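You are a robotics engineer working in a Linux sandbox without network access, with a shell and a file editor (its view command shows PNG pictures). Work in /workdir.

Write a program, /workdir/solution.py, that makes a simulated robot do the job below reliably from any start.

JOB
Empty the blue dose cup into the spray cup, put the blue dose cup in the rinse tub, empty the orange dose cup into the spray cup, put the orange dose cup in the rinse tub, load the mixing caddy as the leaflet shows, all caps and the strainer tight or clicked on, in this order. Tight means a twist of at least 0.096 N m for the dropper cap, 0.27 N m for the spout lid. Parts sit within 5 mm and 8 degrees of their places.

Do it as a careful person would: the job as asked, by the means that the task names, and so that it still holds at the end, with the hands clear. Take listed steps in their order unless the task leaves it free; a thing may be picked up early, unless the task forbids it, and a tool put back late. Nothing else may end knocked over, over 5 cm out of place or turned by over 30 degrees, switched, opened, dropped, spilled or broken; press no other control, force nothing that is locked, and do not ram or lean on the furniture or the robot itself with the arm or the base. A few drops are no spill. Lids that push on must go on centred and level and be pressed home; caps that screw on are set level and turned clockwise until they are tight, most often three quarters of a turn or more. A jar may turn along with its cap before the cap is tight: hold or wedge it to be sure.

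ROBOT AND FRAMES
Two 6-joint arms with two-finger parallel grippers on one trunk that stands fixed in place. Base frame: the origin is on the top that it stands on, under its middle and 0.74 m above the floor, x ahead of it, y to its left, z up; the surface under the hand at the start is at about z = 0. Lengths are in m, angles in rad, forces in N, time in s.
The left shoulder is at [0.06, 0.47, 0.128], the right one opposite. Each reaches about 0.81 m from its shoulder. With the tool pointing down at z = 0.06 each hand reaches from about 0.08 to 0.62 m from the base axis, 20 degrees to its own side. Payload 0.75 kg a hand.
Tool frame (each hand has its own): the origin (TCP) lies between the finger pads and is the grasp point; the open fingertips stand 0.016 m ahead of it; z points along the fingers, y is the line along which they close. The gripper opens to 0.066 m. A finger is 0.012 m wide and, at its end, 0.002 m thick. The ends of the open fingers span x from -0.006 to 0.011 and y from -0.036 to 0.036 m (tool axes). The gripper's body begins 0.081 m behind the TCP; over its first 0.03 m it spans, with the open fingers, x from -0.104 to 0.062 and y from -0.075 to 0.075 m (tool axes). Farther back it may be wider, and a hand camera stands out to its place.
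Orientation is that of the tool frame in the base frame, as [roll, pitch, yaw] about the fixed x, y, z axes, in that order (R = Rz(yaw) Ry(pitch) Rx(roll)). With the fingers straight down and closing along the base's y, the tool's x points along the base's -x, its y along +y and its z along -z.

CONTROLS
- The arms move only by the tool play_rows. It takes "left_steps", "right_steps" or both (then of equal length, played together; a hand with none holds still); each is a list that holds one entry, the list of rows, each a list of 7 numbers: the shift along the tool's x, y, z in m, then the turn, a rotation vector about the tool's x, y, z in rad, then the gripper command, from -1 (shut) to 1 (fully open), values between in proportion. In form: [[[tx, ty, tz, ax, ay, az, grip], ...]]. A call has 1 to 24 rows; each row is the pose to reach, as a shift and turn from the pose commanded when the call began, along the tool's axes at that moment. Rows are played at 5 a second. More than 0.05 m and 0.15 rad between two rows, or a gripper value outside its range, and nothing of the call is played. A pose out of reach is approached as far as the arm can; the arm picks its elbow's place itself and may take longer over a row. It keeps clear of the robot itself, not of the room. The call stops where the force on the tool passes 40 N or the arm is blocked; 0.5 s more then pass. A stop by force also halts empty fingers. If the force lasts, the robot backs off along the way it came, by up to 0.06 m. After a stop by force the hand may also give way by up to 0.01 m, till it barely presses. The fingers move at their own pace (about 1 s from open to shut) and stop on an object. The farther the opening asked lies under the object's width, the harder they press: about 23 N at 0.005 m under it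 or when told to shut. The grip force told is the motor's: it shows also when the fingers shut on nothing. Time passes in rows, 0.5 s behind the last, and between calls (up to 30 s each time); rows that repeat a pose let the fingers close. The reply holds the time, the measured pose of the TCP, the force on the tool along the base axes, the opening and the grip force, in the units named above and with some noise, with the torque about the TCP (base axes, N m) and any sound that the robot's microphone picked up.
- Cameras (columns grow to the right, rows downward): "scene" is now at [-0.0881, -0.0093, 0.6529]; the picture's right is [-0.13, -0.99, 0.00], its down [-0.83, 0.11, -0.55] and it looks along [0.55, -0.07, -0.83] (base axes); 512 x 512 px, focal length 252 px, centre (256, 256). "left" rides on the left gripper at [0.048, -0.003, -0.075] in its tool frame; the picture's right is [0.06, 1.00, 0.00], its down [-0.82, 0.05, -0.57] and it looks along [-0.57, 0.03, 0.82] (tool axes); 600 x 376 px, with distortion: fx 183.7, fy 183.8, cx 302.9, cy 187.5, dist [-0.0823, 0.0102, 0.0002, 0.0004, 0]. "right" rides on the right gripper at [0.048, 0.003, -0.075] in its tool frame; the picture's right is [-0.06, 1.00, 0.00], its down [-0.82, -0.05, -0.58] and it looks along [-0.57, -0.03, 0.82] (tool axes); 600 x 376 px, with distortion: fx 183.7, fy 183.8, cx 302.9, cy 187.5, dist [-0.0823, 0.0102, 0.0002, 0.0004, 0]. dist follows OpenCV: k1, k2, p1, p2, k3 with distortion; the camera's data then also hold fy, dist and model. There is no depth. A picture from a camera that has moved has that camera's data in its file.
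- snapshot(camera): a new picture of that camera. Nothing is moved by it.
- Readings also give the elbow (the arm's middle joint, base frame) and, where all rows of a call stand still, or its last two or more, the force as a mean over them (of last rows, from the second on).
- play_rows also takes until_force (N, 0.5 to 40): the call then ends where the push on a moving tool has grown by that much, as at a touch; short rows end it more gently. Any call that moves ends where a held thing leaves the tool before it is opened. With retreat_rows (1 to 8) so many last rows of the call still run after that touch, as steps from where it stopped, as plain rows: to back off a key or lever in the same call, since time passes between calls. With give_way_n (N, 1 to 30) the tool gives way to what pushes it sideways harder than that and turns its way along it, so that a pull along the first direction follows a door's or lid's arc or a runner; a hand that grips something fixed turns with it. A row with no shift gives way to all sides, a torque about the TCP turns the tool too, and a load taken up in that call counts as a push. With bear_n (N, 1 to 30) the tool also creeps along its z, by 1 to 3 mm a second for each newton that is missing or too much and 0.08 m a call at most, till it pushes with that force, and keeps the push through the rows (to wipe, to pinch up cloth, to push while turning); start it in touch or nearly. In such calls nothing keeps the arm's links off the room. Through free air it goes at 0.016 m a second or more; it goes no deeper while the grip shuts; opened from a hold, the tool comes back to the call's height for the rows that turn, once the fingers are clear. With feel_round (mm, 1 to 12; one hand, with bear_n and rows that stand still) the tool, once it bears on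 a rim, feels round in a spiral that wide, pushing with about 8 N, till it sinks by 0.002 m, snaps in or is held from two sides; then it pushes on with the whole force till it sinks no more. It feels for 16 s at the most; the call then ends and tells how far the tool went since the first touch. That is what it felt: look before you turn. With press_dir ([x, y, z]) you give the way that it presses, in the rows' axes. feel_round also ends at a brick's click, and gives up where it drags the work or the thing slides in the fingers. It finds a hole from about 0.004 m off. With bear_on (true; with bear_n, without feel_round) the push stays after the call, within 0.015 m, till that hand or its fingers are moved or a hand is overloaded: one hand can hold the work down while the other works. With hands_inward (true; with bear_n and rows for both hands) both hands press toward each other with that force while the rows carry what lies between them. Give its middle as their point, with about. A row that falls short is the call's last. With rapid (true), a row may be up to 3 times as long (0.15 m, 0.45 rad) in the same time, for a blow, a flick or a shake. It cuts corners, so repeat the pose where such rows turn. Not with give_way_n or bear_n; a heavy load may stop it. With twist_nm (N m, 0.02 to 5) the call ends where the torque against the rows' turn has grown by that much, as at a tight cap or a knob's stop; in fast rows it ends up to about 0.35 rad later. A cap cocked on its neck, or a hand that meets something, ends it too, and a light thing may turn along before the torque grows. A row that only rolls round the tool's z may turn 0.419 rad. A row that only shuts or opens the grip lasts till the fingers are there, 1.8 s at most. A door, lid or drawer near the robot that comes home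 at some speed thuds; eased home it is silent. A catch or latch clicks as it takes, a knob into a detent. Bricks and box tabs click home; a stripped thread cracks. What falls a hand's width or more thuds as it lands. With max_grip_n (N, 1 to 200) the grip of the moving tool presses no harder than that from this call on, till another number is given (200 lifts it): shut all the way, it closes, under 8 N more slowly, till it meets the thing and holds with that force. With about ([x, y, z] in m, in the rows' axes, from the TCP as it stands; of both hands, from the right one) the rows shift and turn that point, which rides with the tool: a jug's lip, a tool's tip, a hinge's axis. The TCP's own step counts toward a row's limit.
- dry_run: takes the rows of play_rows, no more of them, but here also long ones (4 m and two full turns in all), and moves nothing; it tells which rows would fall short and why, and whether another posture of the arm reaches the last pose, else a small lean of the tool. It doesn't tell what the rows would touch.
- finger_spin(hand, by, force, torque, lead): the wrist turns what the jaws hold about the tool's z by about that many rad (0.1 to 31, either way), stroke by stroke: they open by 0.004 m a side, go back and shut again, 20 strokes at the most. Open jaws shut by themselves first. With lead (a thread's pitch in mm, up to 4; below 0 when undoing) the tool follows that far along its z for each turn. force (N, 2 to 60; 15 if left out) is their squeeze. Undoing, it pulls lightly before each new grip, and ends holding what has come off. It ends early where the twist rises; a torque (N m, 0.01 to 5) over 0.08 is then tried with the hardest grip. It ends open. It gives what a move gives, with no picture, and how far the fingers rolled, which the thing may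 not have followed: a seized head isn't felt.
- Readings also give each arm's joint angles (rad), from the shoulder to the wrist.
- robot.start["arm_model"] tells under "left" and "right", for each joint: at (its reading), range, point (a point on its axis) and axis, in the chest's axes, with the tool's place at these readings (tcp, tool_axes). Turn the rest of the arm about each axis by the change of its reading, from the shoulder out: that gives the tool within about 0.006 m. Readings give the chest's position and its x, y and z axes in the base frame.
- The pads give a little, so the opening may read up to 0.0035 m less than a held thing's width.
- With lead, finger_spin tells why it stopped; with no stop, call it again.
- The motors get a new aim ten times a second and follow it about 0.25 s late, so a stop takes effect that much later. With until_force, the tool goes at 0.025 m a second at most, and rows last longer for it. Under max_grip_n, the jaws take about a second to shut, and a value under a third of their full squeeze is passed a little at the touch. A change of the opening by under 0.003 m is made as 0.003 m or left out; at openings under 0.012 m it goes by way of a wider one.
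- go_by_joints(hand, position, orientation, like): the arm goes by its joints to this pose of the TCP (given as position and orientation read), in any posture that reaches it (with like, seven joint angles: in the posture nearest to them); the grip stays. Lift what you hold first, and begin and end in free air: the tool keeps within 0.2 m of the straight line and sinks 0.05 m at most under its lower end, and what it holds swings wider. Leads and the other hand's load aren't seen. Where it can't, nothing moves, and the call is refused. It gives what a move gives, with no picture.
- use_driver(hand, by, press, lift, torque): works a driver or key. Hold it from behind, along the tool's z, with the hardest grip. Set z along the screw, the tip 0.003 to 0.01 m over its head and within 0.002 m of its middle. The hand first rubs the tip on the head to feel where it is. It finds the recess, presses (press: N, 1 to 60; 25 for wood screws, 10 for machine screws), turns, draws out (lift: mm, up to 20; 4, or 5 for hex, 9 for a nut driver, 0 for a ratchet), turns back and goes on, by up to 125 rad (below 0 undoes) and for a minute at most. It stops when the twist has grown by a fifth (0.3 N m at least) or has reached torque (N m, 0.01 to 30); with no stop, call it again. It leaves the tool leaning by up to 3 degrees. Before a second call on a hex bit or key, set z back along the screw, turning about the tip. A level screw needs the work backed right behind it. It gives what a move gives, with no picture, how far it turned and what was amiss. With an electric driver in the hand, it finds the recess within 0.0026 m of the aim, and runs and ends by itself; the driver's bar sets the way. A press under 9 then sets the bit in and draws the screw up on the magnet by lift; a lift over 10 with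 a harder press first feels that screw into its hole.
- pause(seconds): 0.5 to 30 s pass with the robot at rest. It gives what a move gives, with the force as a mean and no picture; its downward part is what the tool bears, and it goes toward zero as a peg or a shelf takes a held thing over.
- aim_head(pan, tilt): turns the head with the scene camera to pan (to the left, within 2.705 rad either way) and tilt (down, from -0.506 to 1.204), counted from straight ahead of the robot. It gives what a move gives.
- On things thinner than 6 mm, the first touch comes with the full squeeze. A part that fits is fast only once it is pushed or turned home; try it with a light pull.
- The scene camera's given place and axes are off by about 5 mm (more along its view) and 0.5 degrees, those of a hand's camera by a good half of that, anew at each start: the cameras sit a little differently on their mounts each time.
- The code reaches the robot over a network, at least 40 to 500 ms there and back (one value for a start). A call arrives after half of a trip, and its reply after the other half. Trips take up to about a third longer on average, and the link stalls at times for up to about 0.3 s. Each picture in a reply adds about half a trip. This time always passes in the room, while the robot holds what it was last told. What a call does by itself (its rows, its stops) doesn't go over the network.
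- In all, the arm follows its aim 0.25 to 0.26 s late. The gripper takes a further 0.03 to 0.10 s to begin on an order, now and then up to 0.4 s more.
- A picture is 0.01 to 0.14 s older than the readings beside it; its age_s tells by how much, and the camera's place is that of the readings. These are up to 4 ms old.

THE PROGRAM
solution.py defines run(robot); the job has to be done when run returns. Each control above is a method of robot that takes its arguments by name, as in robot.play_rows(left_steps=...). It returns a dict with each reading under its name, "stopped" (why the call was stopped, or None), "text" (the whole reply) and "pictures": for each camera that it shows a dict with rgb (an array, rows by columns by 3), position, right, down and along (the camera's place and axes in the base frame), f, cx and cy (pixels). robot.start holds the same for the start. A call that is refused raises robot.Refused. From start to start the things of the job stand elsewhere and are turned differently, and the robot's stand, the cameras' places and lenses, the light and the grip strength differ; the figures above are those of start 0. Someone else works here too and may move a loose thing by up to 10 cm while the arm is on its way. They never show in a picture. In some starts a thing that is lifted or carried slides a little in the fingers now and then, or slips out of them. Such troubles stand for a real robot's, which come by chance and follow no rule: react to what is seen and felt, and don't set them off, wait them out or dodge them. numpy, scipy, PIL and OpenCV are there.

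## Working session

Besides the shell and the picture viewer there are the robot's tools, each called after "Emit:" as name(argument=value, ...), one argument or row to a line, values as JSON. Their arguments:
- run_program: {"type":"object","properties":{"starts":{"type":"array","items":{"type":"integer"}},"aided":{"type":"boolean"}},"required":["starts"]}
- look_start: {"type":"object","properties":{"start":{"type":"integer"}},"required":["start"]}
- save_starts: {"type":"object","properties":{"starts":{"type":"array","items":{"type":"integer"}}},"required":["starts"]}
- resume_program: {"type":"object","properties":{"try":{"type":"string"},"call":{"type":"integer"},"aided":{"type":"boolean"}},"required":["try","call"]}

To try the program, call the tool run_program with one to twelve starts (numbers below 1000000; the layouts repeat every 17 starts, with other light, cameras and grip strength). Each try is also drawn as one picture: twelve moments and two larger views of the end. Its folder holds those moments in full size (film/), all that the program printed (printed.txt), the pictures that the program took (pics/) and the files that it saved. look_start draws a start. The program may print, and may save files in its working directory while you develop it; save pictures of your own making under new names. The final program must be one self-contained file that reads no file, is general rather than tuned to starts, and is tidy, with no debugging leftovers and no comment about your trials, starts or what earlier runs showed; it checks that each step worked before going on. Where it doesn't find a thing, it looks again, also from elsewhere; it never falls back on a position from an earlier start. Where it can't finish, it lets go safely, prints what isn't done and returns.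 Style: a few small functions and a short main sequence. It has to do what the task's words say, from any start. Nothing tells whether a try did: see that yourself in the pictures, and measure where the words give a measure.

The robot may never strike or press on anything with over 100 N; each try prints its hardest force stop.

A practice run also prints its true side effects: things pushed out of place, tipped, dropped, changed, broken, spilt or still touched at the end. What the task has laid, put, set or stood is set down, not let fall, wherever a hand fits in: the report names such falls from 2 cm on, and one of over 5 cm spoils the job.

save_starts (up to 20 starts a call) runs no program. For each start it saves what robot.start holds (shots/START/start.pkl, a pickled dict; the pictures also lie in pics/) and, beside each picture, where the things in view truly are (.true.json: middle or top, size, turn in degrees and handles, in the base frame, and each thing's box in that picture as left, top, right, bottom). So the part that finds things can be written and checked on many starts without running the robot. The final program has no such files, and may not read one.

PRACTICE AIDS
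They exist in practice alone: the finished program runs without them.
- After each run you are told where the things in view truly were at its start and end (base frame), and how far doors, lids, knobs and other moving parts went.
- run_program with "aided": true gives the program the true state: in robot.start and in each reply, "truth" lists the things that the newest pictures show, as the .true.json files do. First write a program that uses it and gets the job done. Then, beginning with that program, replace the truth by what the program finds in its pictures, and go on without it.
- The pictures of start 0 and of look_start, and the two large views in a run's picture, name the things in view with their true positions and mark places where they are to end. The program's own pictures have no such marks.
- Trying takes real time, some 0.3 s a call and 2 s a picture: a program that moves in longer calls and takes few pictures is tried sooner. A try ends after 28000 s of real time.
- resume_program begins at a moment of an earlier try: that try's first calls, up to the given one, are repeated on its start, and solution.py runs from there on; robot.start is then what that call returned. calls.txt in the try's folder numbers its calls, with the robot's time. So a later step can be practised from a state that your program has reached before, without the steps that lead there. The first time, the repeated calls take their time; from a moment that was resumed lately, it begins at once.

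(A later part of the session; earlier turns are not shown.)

```bash
cd /workdir; cat src/p4_world.py
```

```text
# ---------------------------------------------------------------- what is believed about robot and things

class Belief:
    """Mean and covariance of all unknown errors."""

    def __init__(self):
        self.mean, self.covariance = np.zeros(0), np.zeros((0, 0))

    def add(self, spreads):
        slot = np.arange(len(spreads)) + len(self.mean)
        self.mean, self.covariance = np.pad(self.mean, (0, len(slot))), np.pad(self.covariance, (0, len(slot)))
        self.loosen(slot, np.diag(np.square(spreads)))
        return slot

    def fade(self, slot, share):
        self.mean[slot] *= share
        self.covariance[slot] *= share
        self.covariance[:, slot] *= share

    def loosen(self, slot, covariance):
        self.covariance[np.ix_(slot, slot)] += covariance

    def saved(self):
        return self.mean.copy(), self.covariance.copy()

    def restore(self, saved):
        self.mean, self.covariance = saved[0].copy(), saved[1].copy()

    def twists(self, slot, pose_for):
        """How a pose that depends on a slot's errors moves with each error, in the base frame."""
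        poses = pose_for(self.mean[slot] + 1e-6 * np.eye(len(slot) + 1, len(slot)))
        twists = np.zeros((6, len(self.mean)))
        twists[:, slot] = adjoint(poses[-1]) @ gap(poses[-1], poses[:-1]).T / 1e-6
        return twists


def spread(across, height, tilt, yaw):
    return np.array([across, across, height, tilt, tilt, yaw])


MISSED_SHARE, FOUND_SHARE, LIKELY_SHARE, SURE_SHARE, WELL_FOUND_SHARE = 0.25, 0.4, 0.5, 0.72, 0.8
SLIDE_SPREAD, SLIDES = np.array([3 * MM, MM, 5 * MM, 1.5 * DEG, 8 * DEG, 1.5 * DEG]), np.arange(-6, 25, 3) * MM


class Head:
    """The scene camera."""

    def __init__(self, belief):
        self.belief, self.name, self.gain = belief, "scene", np.ones(3, np.float32)
        self.slot = belief.add(spread(5 * MM, 8 * MM, 0.5 * DEG, 0.5 * DEG))

    def setting(self, told_pose):
        return told_pose

    def camera_at(self, told_pose, errors=None):
        return told_pose @ nudge(self.belief.mean[self.slot] if errors is None else errors)

    def forget_posture(self):
        """The head stays as it is."""


class ArmModel:
    """Where an arm truly is at given joint readings."""

    BASE, OFFSETS, SAG, REST, MOUNT, JAWS = *(slice(i, i + 6) for i in range(0, 30, 6)), 30
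    REST_SPREAD = spread(0.5 * MM, 0.5 * MM, 0.002, 0.002)

    def __init__(self, belief, name, mount):
        self.belief, self.name, self.gain = belief, name, np.ones(3, np.float32)
        self.slot = belief.add(np.r_[spread(5 * MM, 4 * MM, 0.005, 0.005), [0.03] * 6, [0.008] * 6,
                                     self.REST_SPREAD, spread(3 * MM, 3 * MM, 0.006, 0.006), MM])
        self.told_shoulder, self.mount = shift(*SHOULDERS[name]), mount
        self.q, self.seen_at, self.width = np.zeros(6), np.zeros(6), OPENING

    def setting(self, told_pose):
        return joints_for(inverse(self.told_shoulder) @ told_pose @ inverse(self.mount))

    def links_at(self, q, errors=None):
        errors = self.belief.mean[self.slot] if errors is None else errors
        shoulder = self.told_shoulder @ nudge(errors[..., self.BASE])
        q = q + errors[..., self.OFFSETS] + errors[..., self.SAG] * gravity_loads(q)
        elbow, _, tool = link_poses(q)
        tool = displaced(shoulder @ tool, errors[..., self.REST]) @ shift(y=errors[..., self.JAWS])
        return shoulder @ turn(Z, q[..., 0]) @ turn(Y, q[..., 1]), shoulder @ elbow, tool

    def tool_at(self, q, errors=None):
        return self.links_at(q, errors)[2]

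    def camera_at(self, q, errors=None):
        errors = self.belief.mean[self.slot] if errors is None else errors
        return self.tool_at(q, errors) @ self.mount @ nudge(errors[..., self.MOUNT])

    def joints_to(self, tool):
        """The readings at which the tool truly has a pose."""
        errors = self.belief.mean[self.slot]
        tool = displaced(tool @ shift(y=-errors[self.JAWS]), -errors[self.REST])
        q = joints_for(inverse(self.told_shoulder @ nudge(errors[self.BASE])) @ tool) - errors[self.OFFSETS]
        return q - errors[self.SAG] * gravity_loads(q)

    @property
    def tool(self):
        return self.tool_at(self.q)

    def twists(self):
        return self.belief.twists(self.slot, lambda errors: self.tool_at(self.q, errors))

    def bodies(self, q=None, width=None):
        """Shapes and poses of fingers, hand and links."""
        upper_arm, forearm, tool = self.links_at(self.q if q is None else q)
        half = (self.width if width is None else width) / 2
        return ([(shape, tool @ shift(y=sign * half)) for sign, shape in FINGERS] + [(shape, tool) for shape in HAND_BLOCKS]
                + [(FOREARM_BLOCK, forearm), (UPPER_ARM_BLOCK, upper_arm)])

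    def forget_posture(self):
        """What the model left unexplained in one posture holds less in another."""
        share = np.exp(-0.03 - norm((self.q - self.seen_at)[:5]) / 0.7)
        self.belief.fade(self.slot[self.REST], share)
        self.belief.loosen(self.slot[self.REST], np.diag((1 - share ** 2) * self.REST_SPREAD ** 2))
        self.seen_at = self.q


class Thing:
    """A shape with its pose, kept in the frame of what carries it: the hand that holds it or the thing that it sits in."""

    def __init__(self, belief, name):
        self.belief, self.name = belief, name
        self.slot = belief.add(np.r_[np.zeros(6), 4 * MM])
        self.anchor, self.holder, self.base, self.known, self.doubted = np.eye(4), None, None, False, False
        self.goal, self.turned = None, 0.0

    @property
    def shape(self):
        return SHAPES[self.name]

    @property
    def frame(self):
        return self.holder.tool if self.holder else self.base.pose if self.base else np.eye(4)

    @property
    def local_pose(self):
        return self.anchor @ nudge(self.belief.mean[self.slot[:6]])

    @property
    def pose(self):
        return self.frame @ self.local_pose

    @property
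    def middle(self):
        return carry(self.pose, self.shape.middle[None])[0]

    def saved(self):
        return self.anchor, self.base, self.known, self.belief.saved()

    def restore(self, saved):
        self.anchor, self.base, self.known = saved[:3]
        self.belief.restore(saved[3])

    @property
    def rides(self):
        """Whether it sits on another part, and so on that part's axis."""
        return bool(self.base) and self.base.name not in FLATS

    def stack(self):
        """The thing and the parts that it sits on."""
        return [self] + (self.base.stack() if self.rides else [])

    def put(self, pose, spreads, holder=None, base=None):
        self.holder, self.base, self.known = holder, base, True
        self.anchor = inverse(self.frame) @ pose
        self.belief.fade(self.slot[:6], 0)
        self.loosen(spreads)

    def loosen(self, spreads):
        """Adds doubt along and about the room's axes, at the thing's middle; if held, the tool's axes, at the TCP."""
        steps = adjoint(inverse(self.pose) @ (self.frame if self.holder else shift(*self.middle))) * spreads
        steps[5] *= self.name in FLATS
        self.belief.loosen(self.slot[:6], steps @ steps.T)

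    def slide(self, drop):
        """Supposes that it has slid down between the fingers by about so much since it was gripped."""
        self.belief.mean[self.slot[:6]] = [*self.frame[Z, :3] * (-drop, 0, -drop) @ self.anchor[:3, :3], 0, 0, 0]
        self.loosen(SLIDE_SPREAD / 3)

    def refill(self, rise):
        """Supposes that a liquid in it has risen by about so much."""
        self.belief.mean[self.slot[6]] += rise
        self.belief.loosen(self.slot[6:], (3 * MM) ** 2)

    def jostle(self):
        """A thing that was touched may have shifted and tilted, and so may what it sits in."""
        self.loosen(spread(MM, 0, 0, 0.3 * DEG) if self.name in FLATS else
                    spread(0.1 * MM, 0.7 * MM, 0.1 * DEG, 0) if self.rides else spread(0.7 * MM, 0.5 * MM, 0.8 * DEG, 0))
        if self.base:
            self.base.jostle()

    def twists(self):
        """How its pose, and the level of a liquid in it, move with each error."""
        twists, carrier = np.zeros((7, len(self.belief.mean))), self.holder or self.base
        if carrier:
            twists[:6] = carrier.twists()[:6]
        twists[:6, self.slot[:6]], twists[6, self.slot[6]] = adjoint(self.pose), 1
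        return twists

    def placed(self, outline):
        """Outline points in the base frame, with a liquid's surface level."""
        pose, points = self.pose, outline["point"].copy()
        rise = self.belief.mean[self.slot[6]] - points[:, :2] @ pose[2, :2] / max(pose[2, 2], 0.5)
        points[:, 2] += outline["liquid"] * rise
        return carry(pose, points)


class World:
    """All things, and the ways to correct and find them in pictures."""

    def __init__(self, belief, arms):
        self.belief, self.arms, self.head = belief, arms, Head(belief)
        self.unseen_height, self.whim, self.random = 0.17, 0.0, np.random.default_rng(0)
        self.things = {name: Thing(belief, name) for name in (*FLATS, *PARTS)}

    def __getitem__(self, name):
        return self.things[name]

    def known(self, names=None):
        return [thing for name, thing in self.things.items() if thing.known and (names is None or name in names)]

    def load_of(self, arm):
        return next((thing for thing in self.known() if thing.holder is arm), None)

    def whims(self, *shape):
        """Random extra costs, so that what has failed is not tried again in just the same way."""
        return self.whim * self.random.random(shape)

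    def bodies(self, without=()):
        return FIXTURES + [(thing.shape, thing.pose) for thing in self.known() if thing not in without]

    def obstacles(self, thing):
        """What stands in a thing's way on the table."""
        return [body for body in self.bodies([thing]) if body[0].height > 0.01]

    def view(self, camera, picture):
        bodies = [body for arm in self.arms for body in arm.bodies()[:len(FINGERS) if arm is camera else None]]
        return View(camera, picture, bodies)

    def visible_outline(self, view, thing):
        pose = thing.pose
        outline = thing.shape.outline(carry(inverse(pose), view.eye[None])[0])
        pixels, inside = view.project(carry(pose, outline["point"]))
        spacing = np.clip(view.focal[0] * thing.shape.reach / norm(thing.middle - view.eye) / 15, 0.7, 3)
        outline = outline[inside][np.unique((pixels[inside] / spacing).round() @ (1, 2000), return_index=True)[1]]
        outline = outline[~hidden(view.eye, carry(pose, outline["point"]), [(thing.shape, pose)], -0.5 * MM)]
        return outline[~hidden(view.eye, thing.placed(outline), view.robot_bodies + self.bodies([thing]), 1.5 * MM)]

    def measure(self, view, thing, outline, camera_twists, zoom, blur):
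        """Finds the edges near a thing's outline, and how they would move with its pose against the camera."""
        points, rotation = thing.placed(outline), thing.pose[:3, :3]
        pixels = view.project(points)[0]
        slopes = np.stack([view.project(points + 1e-5 * axis)[0] - pixels for axis in np.eye(3)], -1) / 1e-5
        tangents, outward = ((slopes @ (outline[field] @ rotation.T)[..., None])[..., 0] for field in ("tangent", "outward"))
        normals = unit(tangents)[:, ::-1] * (1, -1)
        normals *= np.where((normals * outward).sum(-1, keepdims=True) < 0, -1, 1)
        pulls = (normals[:, None] @ slopes)[:, 0]
        rows = np.c_[pulls, np.cross(points, pulls), outline["liquid"] * (pulls @ rotation[:, 2])]
        twists = thing.twists() - np.pad(camera_twists, ((0, 1), (0, 0)))
        frame = np.pad(adjoint(shift(*thing.middle)), (0, 1))
        floor = frame @ np.diag(np.r_[spread(blur, blur, *[0.1 * MM / thing.shape.reach + 2 * blur] * 2), 0] ** 2) @ frame.T
        doubt = np.sqrt(np.abs(((rows @ (twists @ self.belief.covariance @ twists.T + floor)) * rows).sum(-1)))
        reach = np.maximum(np.minimum(1.5 + 2.5 * doubt, 28) * zoom, 2)
        return Sighting(rows, twists, floor, reach, *find_edges(view, outline, pixels, normals, reach))

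    def rough_fit(self, view, things, slot):
        """The errors in a slot, drawn from the belief, that make things resemble a picture best."""
        random, covariance = np.random.default_rng(0), self.belief.covariance[np.ix_(slot, slot)]
        twists = {thing: (thing.twists()[:6] - view.twists())[:, slot] for thing in things}
        leaders = np.zeros((30, len(slot)))
        for scatter in (1, 0.4, 0.2, 0.1):
            jitter = random.multivariate_normal(0 * leaders[0], covariance, (22, len(leaders)), check_valid="ignore")
            draws = (leaders + scatter * jitter).reshape(-1, len(slot))
            ratings = sum(resemblance(view, thing.shape, nudge(draws @ twist.T) @ thing.pose) for thing, twist in twists.items())
            leaders = draws[np.argsort(-ratings)[np.arange(30) // 3]]
        return self.belief.mean[slot] + leaders[0]

    def correct(self, view, things, keep_robot=False, vague_slot=None):
        """Fits the belief to the outlines of things in a picture; gives for each the share that was found."""
        belief, prior, zoom, settled = self.belief, self.belief.mean.copy(), 1.0, 0
        view.refresh()
        if vague_slot is not None:
            belief.mean[vague_slot], zoom = self.rough_fit(view, things, vague_slot), 0.4
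            view.refresh()
        camera_twists, blur = (0 * view.twists(), 1.2 * MM) if keep_robot else (view.twists(), 0.15 * MM)
        for round_number in range(12):
            if round_number % 2 == 0:
                outlines = {thing: self.visible_outline(view, thing) for thing in things}
            sightings = {thing: self.measure(view, thing, outline, camera_twists, zoom, blur)
                         for thing, outline in outlines.items() if len(outline) >= 10}
            if not sightings:
                belief.mean = prior
                return {}
            start = belief.mean.copy()
            for sharpness in (0.4, 1, 1):
                parts = [sighting.evidence(belief.mean - start, start - prior, sharpness) for sighting in sightings.values()]
                information, pull = (sum(part) for part in zip(*parts))
                covariance = np.linalg.solve(np.eye(len(prior)) + belief.covariance @ information, belief.covariance)
                belief.mean = prior + covariance @ pull
            view.refresh()
            zoom *= 0.62
            settled += all(sighting.reach.max() <= 2 for sighting in sightings.values())
            if settled == 2:
                break
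        belief.covariance = (covariance + covariance.T) / 2
        return {thing: sighting.found_share() for thing, sighting in sightings.items() if len(sighting.offsets) >= 16}

    def follow_up(self, thing, view):
        """Tries whether a thing that a picture does not bear out well has shifted a little; gives the share found."""
        belief, before = self.belief, self.belief.saved()
        share = self.correct(view, [thing]).get(thing, 0)
        kept, needed = belief.saved() if share >= FOUND_SHARE else before, max(share + 0.12, 0.55)
        stack = thing.stack()
        guesses = [(None, None), (None, np.concatenate([part.slot[:6] for part in stack]))]
        for drop, vague_slot in guesses + [(drop, None) for drop in SLIDES if thing.holder]:
            belief.restore(before)
            if drop is None:
                self.unsettle(thing)
            else:
                thing.slide(drop)
            better = self.correct(view, stack, vague_slot=vague_slot).get(thing, 0)
            if better > needed:
                share, kept, needed = better, belief.saved(), better + 0.03
        belief.restore(kept)
        view.refresh()
        return share

    def unsettle(self, thing):
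        """Adds as much doubt as a thing can have shifted; a cap moves mostly with its jar."""
        thing.refill(0)
        if thing.holder:
            thing.loosen(SLIDE_SPREAD)
        elif not thing.base:
            thing.loosen(self.resting_spread(thing, 4 * MM))
        elif thing.rides:
            thing.loosen(spread(0.3 * MM, 2 * MM, 0.7 * DEG, 0))
            self.unsettle(thing.base)
        else:
            thing.loosen(spread(3 * MM, 2 * MM, 3 * DEG, 0))

    def floor_under(self, points, without=()):
        """Height of what a thing would stand on at these places."""
        floor = np.zeros(points.shape[:-1])
        for flat in self.known(FLOOR_HEIGHTS):
            if flat not in without:
                local = carry(inverse(flat.pose), points)[..., :2]
                floor = np.maximum(floor, FLOOR_HEIGHTS[flat.name] * (np.abs(local) < flat.shape.corners[0, 2, :2]).all(-1))
        return floor

    def resting(self, thing, spots, lying):
        """Poses of a thing that stands or lies with its middle over spots, given as x, y and heading."""
        poses = shift(spots[:, 0], spots[:, 1]) @ turn(Z, spots[:, 2])
        if thing.name in FLATS:
            return poses
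        poses = poses @ turn(Y, lying * thing.shape.lying_tilt) @ shift(*-thing.shape.middle)
        poses[:, 2, 3] += self.floor_under(spots) + (thing.shape.lying_height if lying else thing.shape.height / 2)
        return poses

    def rate(self, thing, poses, views):
        """How well the pictures that should show it agree with a thing at each pose."""
        shape, others = thing.shape, self.bodies([thing])
        middles = carry(poses, UP[None] * shape.height if thing.name in FLATS else shape.opaque.middle[None])[:, 0]
        total, weights = np.zeros(len(poses)), np.zeros(len(poses))
        for view in views:
            seen = np.nonzero(view.project(middles)[1])[0]
            if thing.name not in FLATS:
                seen = seen[~hidden(view.eye, middles[seen], view.robot_bodies + others, 0)]
            if len(seen):
                weight = np.clip(view.focal[0] * shape.reach / norm(middles[seen] - view.eye) / 12, 0, 1)
                total[seen] += weight * resemblance(view, shape, poses[seen])
                weights[seen] += weight
        return total / (weights + 0.05 * len(views))

    def likely_spots(self, thing, views, low, high, lying):
        """Places between two corners where the pictures show one of the thing's colours and nothing else stands."""
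        shape = thing.shape.opaque
        step = np.clip(shape.reach / 5, 3 * MM, 7 * MM)
        spots = grid(np.arange(low[0], high[0], step), np.arange(low[1], high[1], step), [0])
        middles = carry(self.resting(thing, spots, lying), shape.middle[None])[:, 0]
        hits, looks, colours = np.zeros((2, len(spots))), np.zeros(len(spots)), np.unique(shape.colours)[:, None]
        for view in views:
            shades, inside = view.shades_at(middles)
            hits += [colour_table()[shades, colours].max(0), colour_table(True)[shades, colours].max(0)] * inside[None]
            looks += inside
        chosen = (hits[0] > 0.25 * looks) | (hits[1] > 0.55 * looks) & (self.floor_under(spots) == 0)
        if thing.name not in FLATS:
            chosen[chosen] = clearance(middles[chosen], self.bodies([thing])) > 0.6 * min(shape.radius, shape.height / 2)
        return spots[chosen]

    def search(self, thing, views, low=TABLE_LOW, high=TABLE_HIGH, ruled_out=()):
        """For each way to rest, the pose between two corners that resembles the pictures most, with its rating; the best first."""
        random, finds = np.random.default_rng(0), []
        for lying, headings in WAYS_TO_REST.get(thing.name, STANDING_OR_LYING):
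            spots = self.likely_spots(thing, views, low, high, lying)
            for place in ruled_out:
                spots = spots[norm(spots[:, :2] - place[:2]) > 0.035]
            spots = (spots[:, None] + np.outer(headings, UP)).reshape(-1, 3)
            if not len(spots):
                continue
            spots = spots[random.permutation(len(spots))[:20000]]
            for scatter in (1, 0.6, 0.3, 0):
                poses = self.resting(thing, spots, lying)
                ratings = self.rate(thing, poses, views)
                leaders = spots[np.argsort(-ratings)[:int(3 + 27 * scatter)]]
                jitter = scatter * random.normal(size=(20, len(leaders), 3)) * (3 * MM, 3 * MM, 3 * MM / thing.shape.reach)
                spots = np.concatenate([leaders, (leaders + jitter).reshape(-1, 3)])
            finds.append((poses[ratings.argmax()], ratings.max() - 0.04 * lying))
        return sorted((find for find in finds if find[1] > (0.2 if ruled_out else 0.3)), key=lambda find: -find[1])

    def locate(self, things, views, low=TABLE_LOW, high=TABLE_HIGH):
        """Finds things anew; the large ones take their places first, as a part of them may look like a small one."""
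        for thing in sorted(things, key=lambda thing: -thing.shape.height):
            for pose, _ in self.search(thing, views, low, high)[:1]:
                self.adopt(thing, pose, views)

    def reconsider(self, thing, views, place, reach, ruled_out=()):
        """Of a thing's believed pose, the seat that it was last brought to and resting poses near by, takes the one that fits best."""
        low, high = np.clip([place[:2] - reach, place[:2] + reach], TABLE_LOW, TABLE_HIGH)
        before, finds = thing.saved(), self.search(thing, views, low, high, ruled_out)
        choices = ([(thing.goal.pose, thing.goal.base)] if thing.goal else []) + [(pose, None) for pose, _ in finds]
        for pose, _ in finds:
            if tilt_of(pose) == 0 and self.at_edge(thing, pose):
                leans = shift(z=thing.shape.height / 2 + 4 * MM) @ turn(Z, np.arange(6) * 60 * DEG) @ turn(Y, 25 * DEG)
                choices += [(leaning, None) for leaning in pose @ leans @ shift(*-thing.shape.middle)]
        best, kept = thing.known and self.agreement(thing, views) + 0.04, before
        for pose, base in choices:
            if best > 0.85:
                break
            self.adopt(thing, pose, views, base)
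            agreement = self.agreement(thing, views, unseen=0)
            if agreement > max(best, 0.6 if base else 0):
                best, kept = agreement, thing.saved()
            thing.restore(before)
        thing.restore(kept)

    def adopt(self, thing, pose, views, base=None):
        """Takes a pose for a thing and fits it to the nearest pictures."""
        thing.put(pose, np.zeros(6), base=base)
        self.unsettle(thing)
        for view in nearest_views(thing, views):
            self.correct(view, [thing], keep_robot=True)

    def agreement(self, thing, views, unseen=FOUND_SHARE):
        """The share of a thing's outline that the nearest pictures show."""
        before, shares = self.belief.saved(), []
        for view in nearest_views(thing, views):
            thing.loosen(spread(MM, MM, 0, 0))
            shares += self.correct(view, [thing], keep_robot=True).values()
            self.belief.restore(before)
        return np.mean(shares) if shares else unseen

    def at_edge(self, thing, pose):
        """Whether a part could touch floors of different heights."""
        return thing.name not in FLATS and np.ptp(self.floor_under(
            carry(pose, thing.shape.middle[None]) + circle(16) * (4 * MM + (thing.shape.reach if lies(pose) else thing.shape.radius))))

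    def resting_spread(self, thing, across):
        """The doubt about a resting pose: little in height and tilt, unless it may lean on an edge."""
        shape, lying = thing.shape, lies(thing.pose)
        if thing.name in FLATS:
            return spread(across, 0.05 * MM, 0.0005, across / shape.reach)
        if self.at_edge(thing, thing.pose):
            return spread(across, 3 * MM, min(6 * MM / shape.reach, 15 * DEG), across / shape.reach)
        return spread(across, (0.2 + 0.8 * lying) * MM, (0.2 + 2 * lying) * DEG, across / shape.reach)


def nearest_views(thing, views):
    return sorted(views, key=lambda view: norm(view.eye - thing.middle))[:8][::-1]


@dataclass
class Sighting:
    """The edges found near one thing's outline in one picture."""
    rows: np.ndarray
    twists: np.ndarray
    floor: np.ndarray
    reach: np.ndarray
    offsets: np.ndarray
    sureness: np.ndarray

    def evidence(self, since_search, before_search, sharpness):
        """Information matrix and vector; edges far from the present fit count little."""
        scale = self.reach / 4
        misfit = sharpness * (self.offsets - self.rows @ (self.twists @ since_search)) / scale
        weighted = self.rows.T * self.sureness / (1 + misfit ** 2) / scale ** 2
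        information = weighted @ self.rows
        soften = np.linalg.inv(np.eye(7) + information @ self.floor)
        pull = weighted @ self.offsets + information @ self.twists @ before_search
        return self.twists.T @ soften @ information @ self.twists, self.twists.T @ soften @ pull

    def found_share(self):
        return np.mean((np.abs(self.offsets) < 1) & (self.sureness > 0.08))


def clearance(points, bodies):
    """Distance from points to the nearest of the bodies, up to 4 cm."""
    flat = points.reshape(-1, 3)
    distance = np.full(len(flat), 0.04)
    for shape, pose in bodies:
        near = np.nonzero(norm(flat - (pose[:3, :3] @ shape.middle + pose[:3, 3])) < shape.reach + 0.04)[0]
        distance[near] = np.minimum(distance[near], shape.distance(carry(inverse(pose), flat[near])))
    return distance.reshape(points.shape[:-1])
```

```bash
cd /workdir; cat src/p5_motion.py src/p6_looking.py
```

```text
# ---------------------------------------------------------------- moving an arm

STIFFNESS = np.array([43, 265, 227, 10, 37, 10])
HOME = np.array([0, -0.45, 1.65, 0, 1.9, 0])


def subdivided(waypoints, pace):
    """The joint waypoints after the first, with more between them so that the tool steps no farther than the pace."""
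    steps = []
    for start, end in zip(waypoints[:-1], waypoints[1:]):
        tools = link_poses(np.linspace(start, end, 9))[2]
        ways = gap(tools[:-1], tools[1:])
        count = 8 * max(norm(ways[:, :3]).max(), norm(ways[:, 3:]).max() / 3, np.abs(end - start).max() / 50) / pace
        steps.append(np.linspace(start, end, int(count) + 2)[1:])
    return np.concatenate(steps)


def straight(start, end, spacing=0.01):
    """Poses on the straight way from one pose to another, the first left out."""
    way = gap(start, end)
    count = int(max(norm(way[:3]), norm(way[3:]) / 8) / spacing) + 1
    return start @ nudge(np.linspace(0, 1, count + 1)[1:, None] * way)


def told_tool(reply, side):
    return pose_of(reply[side + "_position"], Rotation.from_euler("xyz", reply[side + "_orientation"]).as_matrix())


class Arm(ArmModel):
    """Drives an arm so that it comes to rest where it should, in spite of its joints' friction."""

    def __init__(self, robot, belief, name):
        super().__init__(belief, name, inverse(told_tool(robot.start, name)) @ told_camera(robot.start["pictures"][name]))
        self.robot, self.opening, self.learned, self.snaps = robot, OPENING, np.zeros((2, 6)), 0
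        self.partner = self.stopped = self.grip = None
        self.read(robot.start)
        self.guess_command()

    def read(self, reply):
        self.q = joints_for(inverse(self.told_shoulder) @ told_tool(reply, self.name))
        self.width, self.reply = reply[self.name + "_width"], reply
        self.snaps += "snap" in reply["text"].partition("heard:")[2]

    def nominal_tool(self, q):
        return self.told_shoulder @ link_poses(q)[2]

    def guess_command(self):
        """At the start and after any stop, the commanded pose is only roughly known."""
        self.command, self.adrift = np.minimum(self.q + self.lead(self.q, 0), JOINTS_HIGH + 0.03), True

    def fix_command(self):
        """Makes the commanded pose known by commanding it as a whole, which the robot may refuse near the other arm."""
        tool = self.nominal_tool(self.command)
        angles = Rotation.from_matrix(tool[:3, :3]).as_euler("xyz")
        with suppress(self.robot.Refused):
            self.read(self.robot.go_by_joints(hand=self.name, position=tool[:3, 3].tolist(), orientation=angles.tolist(),
                                              like=self.reply[self.name + "_joint angles"]))
            self.adrift = False

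    def rows_to(self, commands, opening):
        """Joint commands as the robot takes them: steps from the commanded pose, with the fingers' opening."""
        steps = gap(self.nominal_tool(self.command), self.nominal_tool(commands))
        return {self.name + "_steps": [np.c_[steps, np.full(len(steps), 2 * opening / OPENING - 1)].tolist()]}

    def send(self, commands, **options):
        """Plays joint commands as rows; false if the robot stopped on the way."""
        if self.adrift:
            self.fix_command()
        commands = subdivided([self.command, *commands], 0.044)
        for first in range(0, len(commands), 24):
            batch = commands[first:first + 24]
            self.read(self.robot.play_rows(**self.rows_to(batch, self.opening), **options))
            self.partner.read(self.reply)
            self.command = batch[-1]
            if self.reply["stopped"] or "out of reach" in self.reply["text"]:
                self.stopped = self.reply["stopped"] or "out of reach"
                self.guess_command()
                self.partner.guess_command()
                return False
        return True

    def is_near_body(self, q, opening):
        """Whether the hand comes so near the robot's own body that the robot may refuse to go there."""
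        hand = np.concatenate([carry(pose, shape.skin) for shape, pose in self.bodies(q, opening)[:-2]], -2)
        return clearance(hand, FIXTURES).min(-1) < 0.039

    def is_allowed(self, tool, opening, spare):
        """Asks whether the robot would let the hand take a pose, with some room to spare."""
        if not self.is_near_body(self.joints_to(tool), opening):
            return True
        if abs(self.width - opening) > 4 * MM:
            self.set_fingers(opening)
        nearer = shift(*spare * unit((self.told_shoulder - tool)[:3, 3] * (1, 1, 0))) @ tool
        return "no clear posture" not in self.robot.dry_run(**self.rows_to(self.joints_to(nearer[None]), opening))["text"]

    def lead(self, q, way):
        """How far a command has to lie beyond each joint to move it down (-1), to hold it (0) or to move it up (1)."""
        shoulder = max(0.015 * np.sin(q[1] + q[2]) + 0.018 * np.sin(q[1] + UPPER_BEND), 0.004)
        sag = np.array([0, -shoulder, -0.008, 0, 0, 0]) + self.learned[0]
        friction = np.array([0.003, 0.9 * shoulder, 0.008, 0.002, 0.003, 0.003]) + self.learned[1]
        return sag + way * friction

    def jacobian(self):
        """Shift and turn of the TCP, in the base's axes, for each joint."""
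        tools = self.nominal_tool(self.q + 1e-6 * np.eye(7, 6))
        return np.kron(np.eye(2), tools[-1, :3, :3]) @ gap(tools[-1], tools[:-1]).T / 1e-6

    def follow(self, waypoints, pace=0.035, free=True, push=None, **options):
        """Goes through joint waypoints. In free air it learns the friction; in touch it can keep pushing with a force."""
        bias = 0 if push is None else self.jacobian()[:3].T @ push / STIFFNESS
        least = np.array([0.5, 0.7, 0.7, 1, 1, 2]) * (0.001 if push is None else 0.004)
        way, previous, commands = np.zeros(6), self.q, []
        for q in subdivided([self.q, *waypoints], pace):
            moves = np.abs(q - previous) > least
            way, previous = np.where(moves, np.sign(q - previous), way), np.where(moves, q, previous)
            commands.append(q + self.lead(q, way) + bias)
        arrived = self.send(commands + commands[-1:] * 2 + [q + self.lead(q, 0) + bias], **options)
        if arrived and free and push is None:
            lesson = np.array([0.3 * way ** 2, 0.12 * way]) * (q - self.q)
            self.learned = np.clip(self.learned + lesson, [[-0.04], [-0.003]], [[0.04], [0.004]])
        return arrived

    def go(self, waypoints, pace, **options):
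        if not self.follow(waypoints, pace, **options):
            raise Trouble(f"the {self.name} arm was stopped: {self.stopped}")

    def glide(self, tool, pace=0.02, **options):
        """Moves the tool on a straight line."""
        path = self.joints_to(straight(self.tool, tool, min(pace, 0.01)))
        if (limit_room(path) < -0.05).any():
            raise Trouble(f"the {self.name} arm cannot reach there")
        self.go(path, pace, **options)

    def settle(self, tool, tolerance, point=(0, 0, 0), pace=0.02):
        """Goes straight to a pose and corrects until a point of the tool is near enough to where it should be; height counts half."""
        for _ in range(6):
            self.glide(tool, pace)
            miss = carry(self.tool, np.array([point])) - carry(tool, np.array([point]))
            if norm(miss[0] * (1, 1, 0.5)) < tolerance and norm(gap(tool, self.tool)[3:]) < 15 * tolerance:
                break

    def set_fingers(self, opening, force=200):
        self.opening = np.clip(opening, 0, OPENING)
        self.send([self.command] * 4, max_grip_n=force)


def limit_room(q):
    """How far joints stay inside their limits; an elbow that is too straight counts less, as it hardly moves the hand."""
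    over_low = np.maximum(q - JOINTS_LOW, (q - JOINTS_LOW) * (1, 1, 0.25, 1, 1, 1))
    return np.minimum(over_low, JOINTS_HIGH - q).min(-1)


def room(world, arm, q, width=None, load=None, without=()):
    """For each set of joint readings, the gap between the arm, with a load (thing, pose in the tool), and all else."""
    bodies = arm.bodies(q, max(arm.width, arm.opening) if width is None else width)[:-1]
    points = [carry(pose, shape.skin) for shape, pose in bodies]
    padding = [np.full(len(shape.skin), 0 if i < len(FINGERS) else 5 * MM) for i, (shape, _) in enumerate(bodies)]
    without = [*without, world.load_of(arm)]
    if load:
        points.append(carry(arm.tool_at(q) @ load[1], load[0].shape.skin))
        padding.append(np.zeros(len(load[0].shape.skin)))
        without.append(load[0])
    points = np.concatenate(points, -2)
    gaps = np.minimum(clearance(points, world.bodies(without) + arm.partner.bodies()), points[..., 2] - world.unseen_height)
    return (np.minimum(gaps, TABLE_HIGH[0] - points[..., 0]) - np.concatenate(padding)).min(-1)


def effort(start, end):
    return norm((end - start) * (1, 1, 0.8, 0.4, 0.4, 0.2))


def levelled(arm, path, load_pose):
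    """A joint path with the tool turned as little as is needed to keep its load upright."""
    tools = arm.tool_at(path)
    loads = tools @ load_pose
    righting = Rotation.from_rotvec(unit(np.cross(loads[:, :3, 2], UP)) * tilt_of(loads)[:, None])
    return arm.joints_to(pose_of(tools[:, :3, 3], righting.as_matrix() @ tools[:, :3, :3]))


def detours(arm, goal):
    """Ways round, the short ones first: up from the start, in toward the arm's easy reach, and out and down to the goal."""
    random, ends, routes = np.random.default_rng(0), arm.tool_at(np.array([arm.q, goal])), []
    shoulder = arm.told_shoulder[:3, 3]
    easy = shoulder + 0.36 * unit((ends[:, :3, 3].mean(0) - shoulder) * (1, 1, 0)) + 0.08 * UP
    for _ in range(300):
        lifted = shift(z=random.uniform(0, 0.16, 2)) @ ends
        drawn_in = shift(*(random.random() * (random.normal(easy, 0.05) - lifted[:, :3, 3])).T) @ lifted
        stops = arm.joints_to(np.array([lifted[0], *drawn_in, lifted[1]]))
        routes.append([q for q in stops if random.random() < 0.65 and limit_room(q) > -0.05] or [HOME])
    yield from sorted(routes, key=lambda route: effort(np.array([arm.q, *route]), np.array([*route, goal])).sum())


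def plan_path(world, arm, goal, load, wanted):
    """A joint path to a goal that keeps a cup upright and, but for its ends, keeps a wanted gap to everything."""
    if limit_room(goal) < -0.05:
        return None
    margin = room(world, arm, np.array([arm.q, goal]), load=load) - 2 * MM
    if margin[1] < -8 * MM:
        return None
    for route in chain([[]], detours(arm, goal)):
        path = subdivided([arm.q, *route, goal], 0.02)
        if load and load[0].name in OPEN_CUPS:
            path = levelled(arm, path, load[1])
            if limit_room(path).min() < -0.05 or np.abs(np.diff([arm.q, *path], axis=0)).max() > 0.5:
                continue
        places = arm.tool_at(path)[:, :3, 3]
        from_ends = norm(places[:, None] - [arm.tool[:3, 3], places[-1]])
        needed = np.minimum((margin + 0.2 * np.maximum(from_ends - 0.01, 0)).min(-1), wanted)
        if all((room(world, arm, path[first::4], load=load) >= needed[first::4]).all() for first in range(min(4, len(path)))):
            return path if load and load[0].name in OPEN_CUPS else [*route, goal]
    return None


def travel(world, arm, *goals):
    """Moves an arm by its joints, round all that stands in the way, to the first of some goals that it can get to."""
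    load = world.load_of(arm) and (world.load_of(arm), world.load_of(arm).local_pose)
    for wanted, goal in product((0.02, 0.007), goals):
        path = plan_path(world, arm, goal, load, wanted)
        if path is not None:
            return arm.go(path, 0.022 if load or wanted < 0.02 else 0.035)
    raise Trouble(f"no clear way for the {arm.name} arm")


def viewpoints(world, arm, target, distance, earlier, side):
    """Joint readings from which the hand's camera sees a point, from a given side, and if possible unlike earlier ones."""
    tilt, heading, roll, farther = grid(np.array([5, 20, 35, 50, 62, 75]) * DEG, np.arange(0, 360, 30) * DEG,
                                        np.arange(0, 360, 45) * DEG, [1, 1.4, 2]).T
    q = arm.joints_to(shift(*target) @ turn(Z, heading) @ turn(Y, np.pi - tilt) @ turn(Z, roll) @ shift(-0.02, 0, -distance * farther))
    costs = effort(arm.q, q) + 8 * farther + np.where((limit_room(q) > 0.05) & (np.abs(q[:, 3::2]) < (1.7, 2.3)).all(-1), 0, np.inf)
    if side is not None:
        costs[unit(arm.camera_at(q)[:, :3, 3] - target) @ side < 0.65] = np.inf
    if len(earlier):
        costs -= 2 * norm(q[:, None] - np.array(earlier)).min(-1).clip(0, 1.5)
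    bodies = [(shape, pose) for shape, pose in world.bodies() + arm.partner.bodies()
              if shape.distance(carry(inverse(pose), target[None])) > 0.012]
    for candidate in q[cheapest(costs)]:
        if not hidden(arm.camera_at(candidate)[:3, 3], target[None], bodies, 0.01)[0] and room(world, arm, candidate) > 0.02:
            yield candidate


# ---------------------------------------------------------------- looking

TOUR = ((0.33, 0.06, 0.28), (0.48, 0.25, 0.27), (0.33, 0.38, 0.25), (0.15, 0.2, 0.25),
        (0.2, 0.02, 0.25), (0.42, 0.05, 0.26), (0.33, 0.05, 0.3), (0.35, 0.25, 0.33))


class Cell:
    """The robot with what it believes."""

    def __init__(self, robot):
        belief = Belief()
        self.robot, self.arms = robot, [Arm(robot, belief, name) for name in SHOULDERS]
        self.world, self.view = World(belief, self.arms), None
        self.arms[0].partner, self.arms[1].partner = self.arms[::-1]

    def picture(self, camera):
        self.view = self.world.view(camera, self.robot.snapshot(camera=camera.name)["pictures"][camera.name])
        if camera in self.arms:
            camera.q = self.view.setting
        return self.view

    def look(self, camera, *focus, vague=False):
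        """Takes a picture and corrects the belief with it; gives for each thing the share of its outline that was found."""
        world = self.world
        camera.forget_posture()
        view, before = self.picture(camera), world.belief.saved()
        shares = world.correct(view, world.known(), vague_slot=camera.slot if vague else None)
        shares.pop(world["leaflet"], None)
        strays = [thing for thing, share in shares.items()
                  if share < (WELL_FOUND_SHARE if thing in focus or thing.holder else FOUND_SHARE)]
        if strays and not vague:
            world.belief.restore(before)
            world.correct(view, [thing for thing in world.known() if thing not in strays])
            shares.update({thing: world.follow_up(thing, view) for thing in strays if thing in focus or not thing.rides})
        for thing, share in shares.items():
            thing.doubted = share < (0.6 if thing.doubted else MISSED_SHARE)
        return shares

    def aim(self, arm, target, distance, earlier=(), side=None):
        """Points a hand's camera at a place."""
        travel(self.world, arm, *islice(viewpoints(self.world, arm, np.asarray(target), distance, earlier, side), 0, 24, 3))

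    def free_arms(self, near=0):
        """The arms that hold nothing, the one nearer to a place first."""
        return sorted((arm for arm in self.arms if not self.world.load_of(arm)), key=lambda arm: norm(arm.told_shoulder[:3, 3] - near))

    def rest(self, *arms):
        """Takes some free arms, or all, out of the way, the higher hand first."""
        for arm in 2 * sorted(arms or self.free_arms(), key=lambda arm: -arm.tool[2, 3]):
            if effort(arm.q, HOME) > 0.1:
                with suppress(Trouble):
                    travel(self.world, arm, HOME)

    @contextmanager
    def wary_of(self, thing):
        """Keeps the hands above a thing that may be anywhere."""
        self.rest()
        self.world.unseen_height = thing.shape.height + 0.01
        try:
            yield
        finally:
            self.world.unseen_height = 0


def tour(cell, vague_looks=0):
    """Pictures of the whole table from the free hands."""
    views = []
    for arm in cell.free_arms():
        postures = []
        for x, y, distance in TOUR:
            with suppress(Trouble):
                cell.aim(arm, (x, y * np.sign(arm.told_shoulder[Y, 3]), 0), distance + cell.world.whims() / 30, postures)
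                cell.look(arm, vague=len(postures) < vague_looks)
                postures.append(arm.q)
                views.append(cell.view)
        cell.rest(arm)
    return views


def look_round(cell, place, distance, count):
    """Pictures of a place from several sides, from the nearest free hand that can take them."""
    views = []
    for arm in cell.free_arms(place):
        with suppress(Trouble):
            while len(views) < count:
                if arm.partner in cell.free_arms():
                    cell.rest(arm.partner)
                cell.aim(arm, place, distance, [view.setting for view in views if view.camera is arm])
                cell.look(arm)
                views.append(cell.view)
    return views


def find_furniture(cell):
    """Finds caddy, boards and tub in the scene picture: the cups' board is left of the caddy, the bottles' right of it."""
    world, view = cell.world, cell.picture(cell.world.head)
    for name in FLOOR_HEIGHTS:
        low, high = TABLE_LOW.copy(), TABLE_HIGH.copy()
        if name.endswith("board"):
            (low if name == "cup board" else high)[Y] = world["caddy"].middle[Y]
        for pose, _ in world.search(world[name], [view], low, high):
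            world[name].put(pose, world.resting_spread(world[name], 8 * MM))
    world.correct(view, world.known())
    for flat in world.known():
        world.unsettle(flat)
    return view


def survey(cell):
    """Looks over the whole table with both hands, which also shows the errors of arms and cameras, and finds all things."""
    world = cell.world
    for arm in cell.arms:
        arm.follow([HOME])
    views = [find_furniture(cell), *tour(cell, vague_looks=3)]
    world.correct(views[0], world.known())
    for view in views:
        view.refresh()
    world.locate([world[name] for name in FLOOR_HEIGHTS if not world[name].known], views)
    world.locate([world["leaflet"]], views, low=world["caddy"].middle[:2] + (0.08, -0.4))
    world.locate([world[name] for name in PARTS], views)
    world.unseen_height = 0
    for thing in sorted((world[name] for name in PARTS), key=lambda thing: (not thing.known, thing.middle[Y])):
        with suppress(Trouble):
            find(cell, thing)


def inspect(cell, thing):
    """Looks at a thing closely from two sides and decides anew how it rests; tells how surely it is there, more so if seated."""
    world = cell.world
    views = look_round(cell, thing.middle, 0.07 + 1.2 * thing.shape.reach, 2) or [cell.picture(world.head)]
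    world.reconsider(thing, views, thing.middle, 0.025)
    thing.doubted = False
    return world.agreement(thing, views) + 0.33 * bool(thing.base)


def hollowness(view, end, radius):
    """How much darker than its rim the end of a cap is inside, on both sides of the line of sight."""
    face, arc = along(end[:3, 3], end[:3, 2], view.eye - end[:3, 3]), radius * circle(36)[6:13]
    return 1 - max(view.brightness(carry(face, 0.5 * side)) / (view.brightness(carry(face, 0.88 * side)) + 1) for side in (arc, -arc))


def find_open_end(cell, cap):
    """Looks at those ends of a loose cap that can be seen, and turns the belief over if its top is the hollow one."""
    turned_over, evidence = shift(z=cap.shape.height) @ turn(X, np.pi), 0
    for end, sign in (turned_over, 1), (np.eye(4), -1):
        for arm in cell.free_arms(cap.middle):
            with suppress(Trouble):
                cell.aim(arm, (cap.pose @ end)[:3, 3], 0.08, side=-(cap.pose @ end)[:3, 2])
                cell.look(arm, cap)
                evidence += sign * (hollowness(cell.view, cap.pose @ end, cap.shape.radius) - 0.27)
                break
    if evidence > 0:
        cap.put(cap.pose @ turned_over, spread(MM, 0.5 * MM, DEG, DEG))


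def hunt(cell, thing, place, reach, ruled_out, best):
    """Looks over an area and inspects the likeliest places there; gives the better of that find and the best so far."""
    world = cell.world
    views = [cell.picture(world.head), *(tour(cell) if reach == 1 else look_round(cell, place, 0.24, 4))]
    for _ in range(3):
        thing.known = False
        world.reconsider(thing, views, place, reach, ruled_out)
        if not thing.known:
            break
        ruled_out.append(thing.middle)
        best = max(best, (inspect(cell, thing), thing.saved()), key=lambda found: found[0])
        if best[0] > SURE_SHARE:
            break
    thing.restore(best[1])
    return best


def find(cell, thing):
    """Makes sure where a thing is: looks where it was last seen, then round that place, then over the whole table."""
    place, ruled_out = thing.middle, []
    with cell.wary_of(thing) if thing.doubted else nullcontext():
        best = thing.known and inspect(cell, thing), thing.saved()
    for reach, enough in [(0.14, SURE_SHARE)] * thing.known + [(1, SURE_SHARE), (1, LIKELY_SHARE)]:
        if best[0] < enough:
            with cell.wary_of(thing):
                best = hunt(cell, thing, place, reach, ruled_out, best)
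    if best[0] < LIKELY_SHARE and not thing.base:
        raise Trouble(f"the {thing.name} is nowhere to be seen")
    if thing.name in (*DROPPER_CAPS, "dust cap") and not thing.base:
        find_open_end(cell, thing)
```

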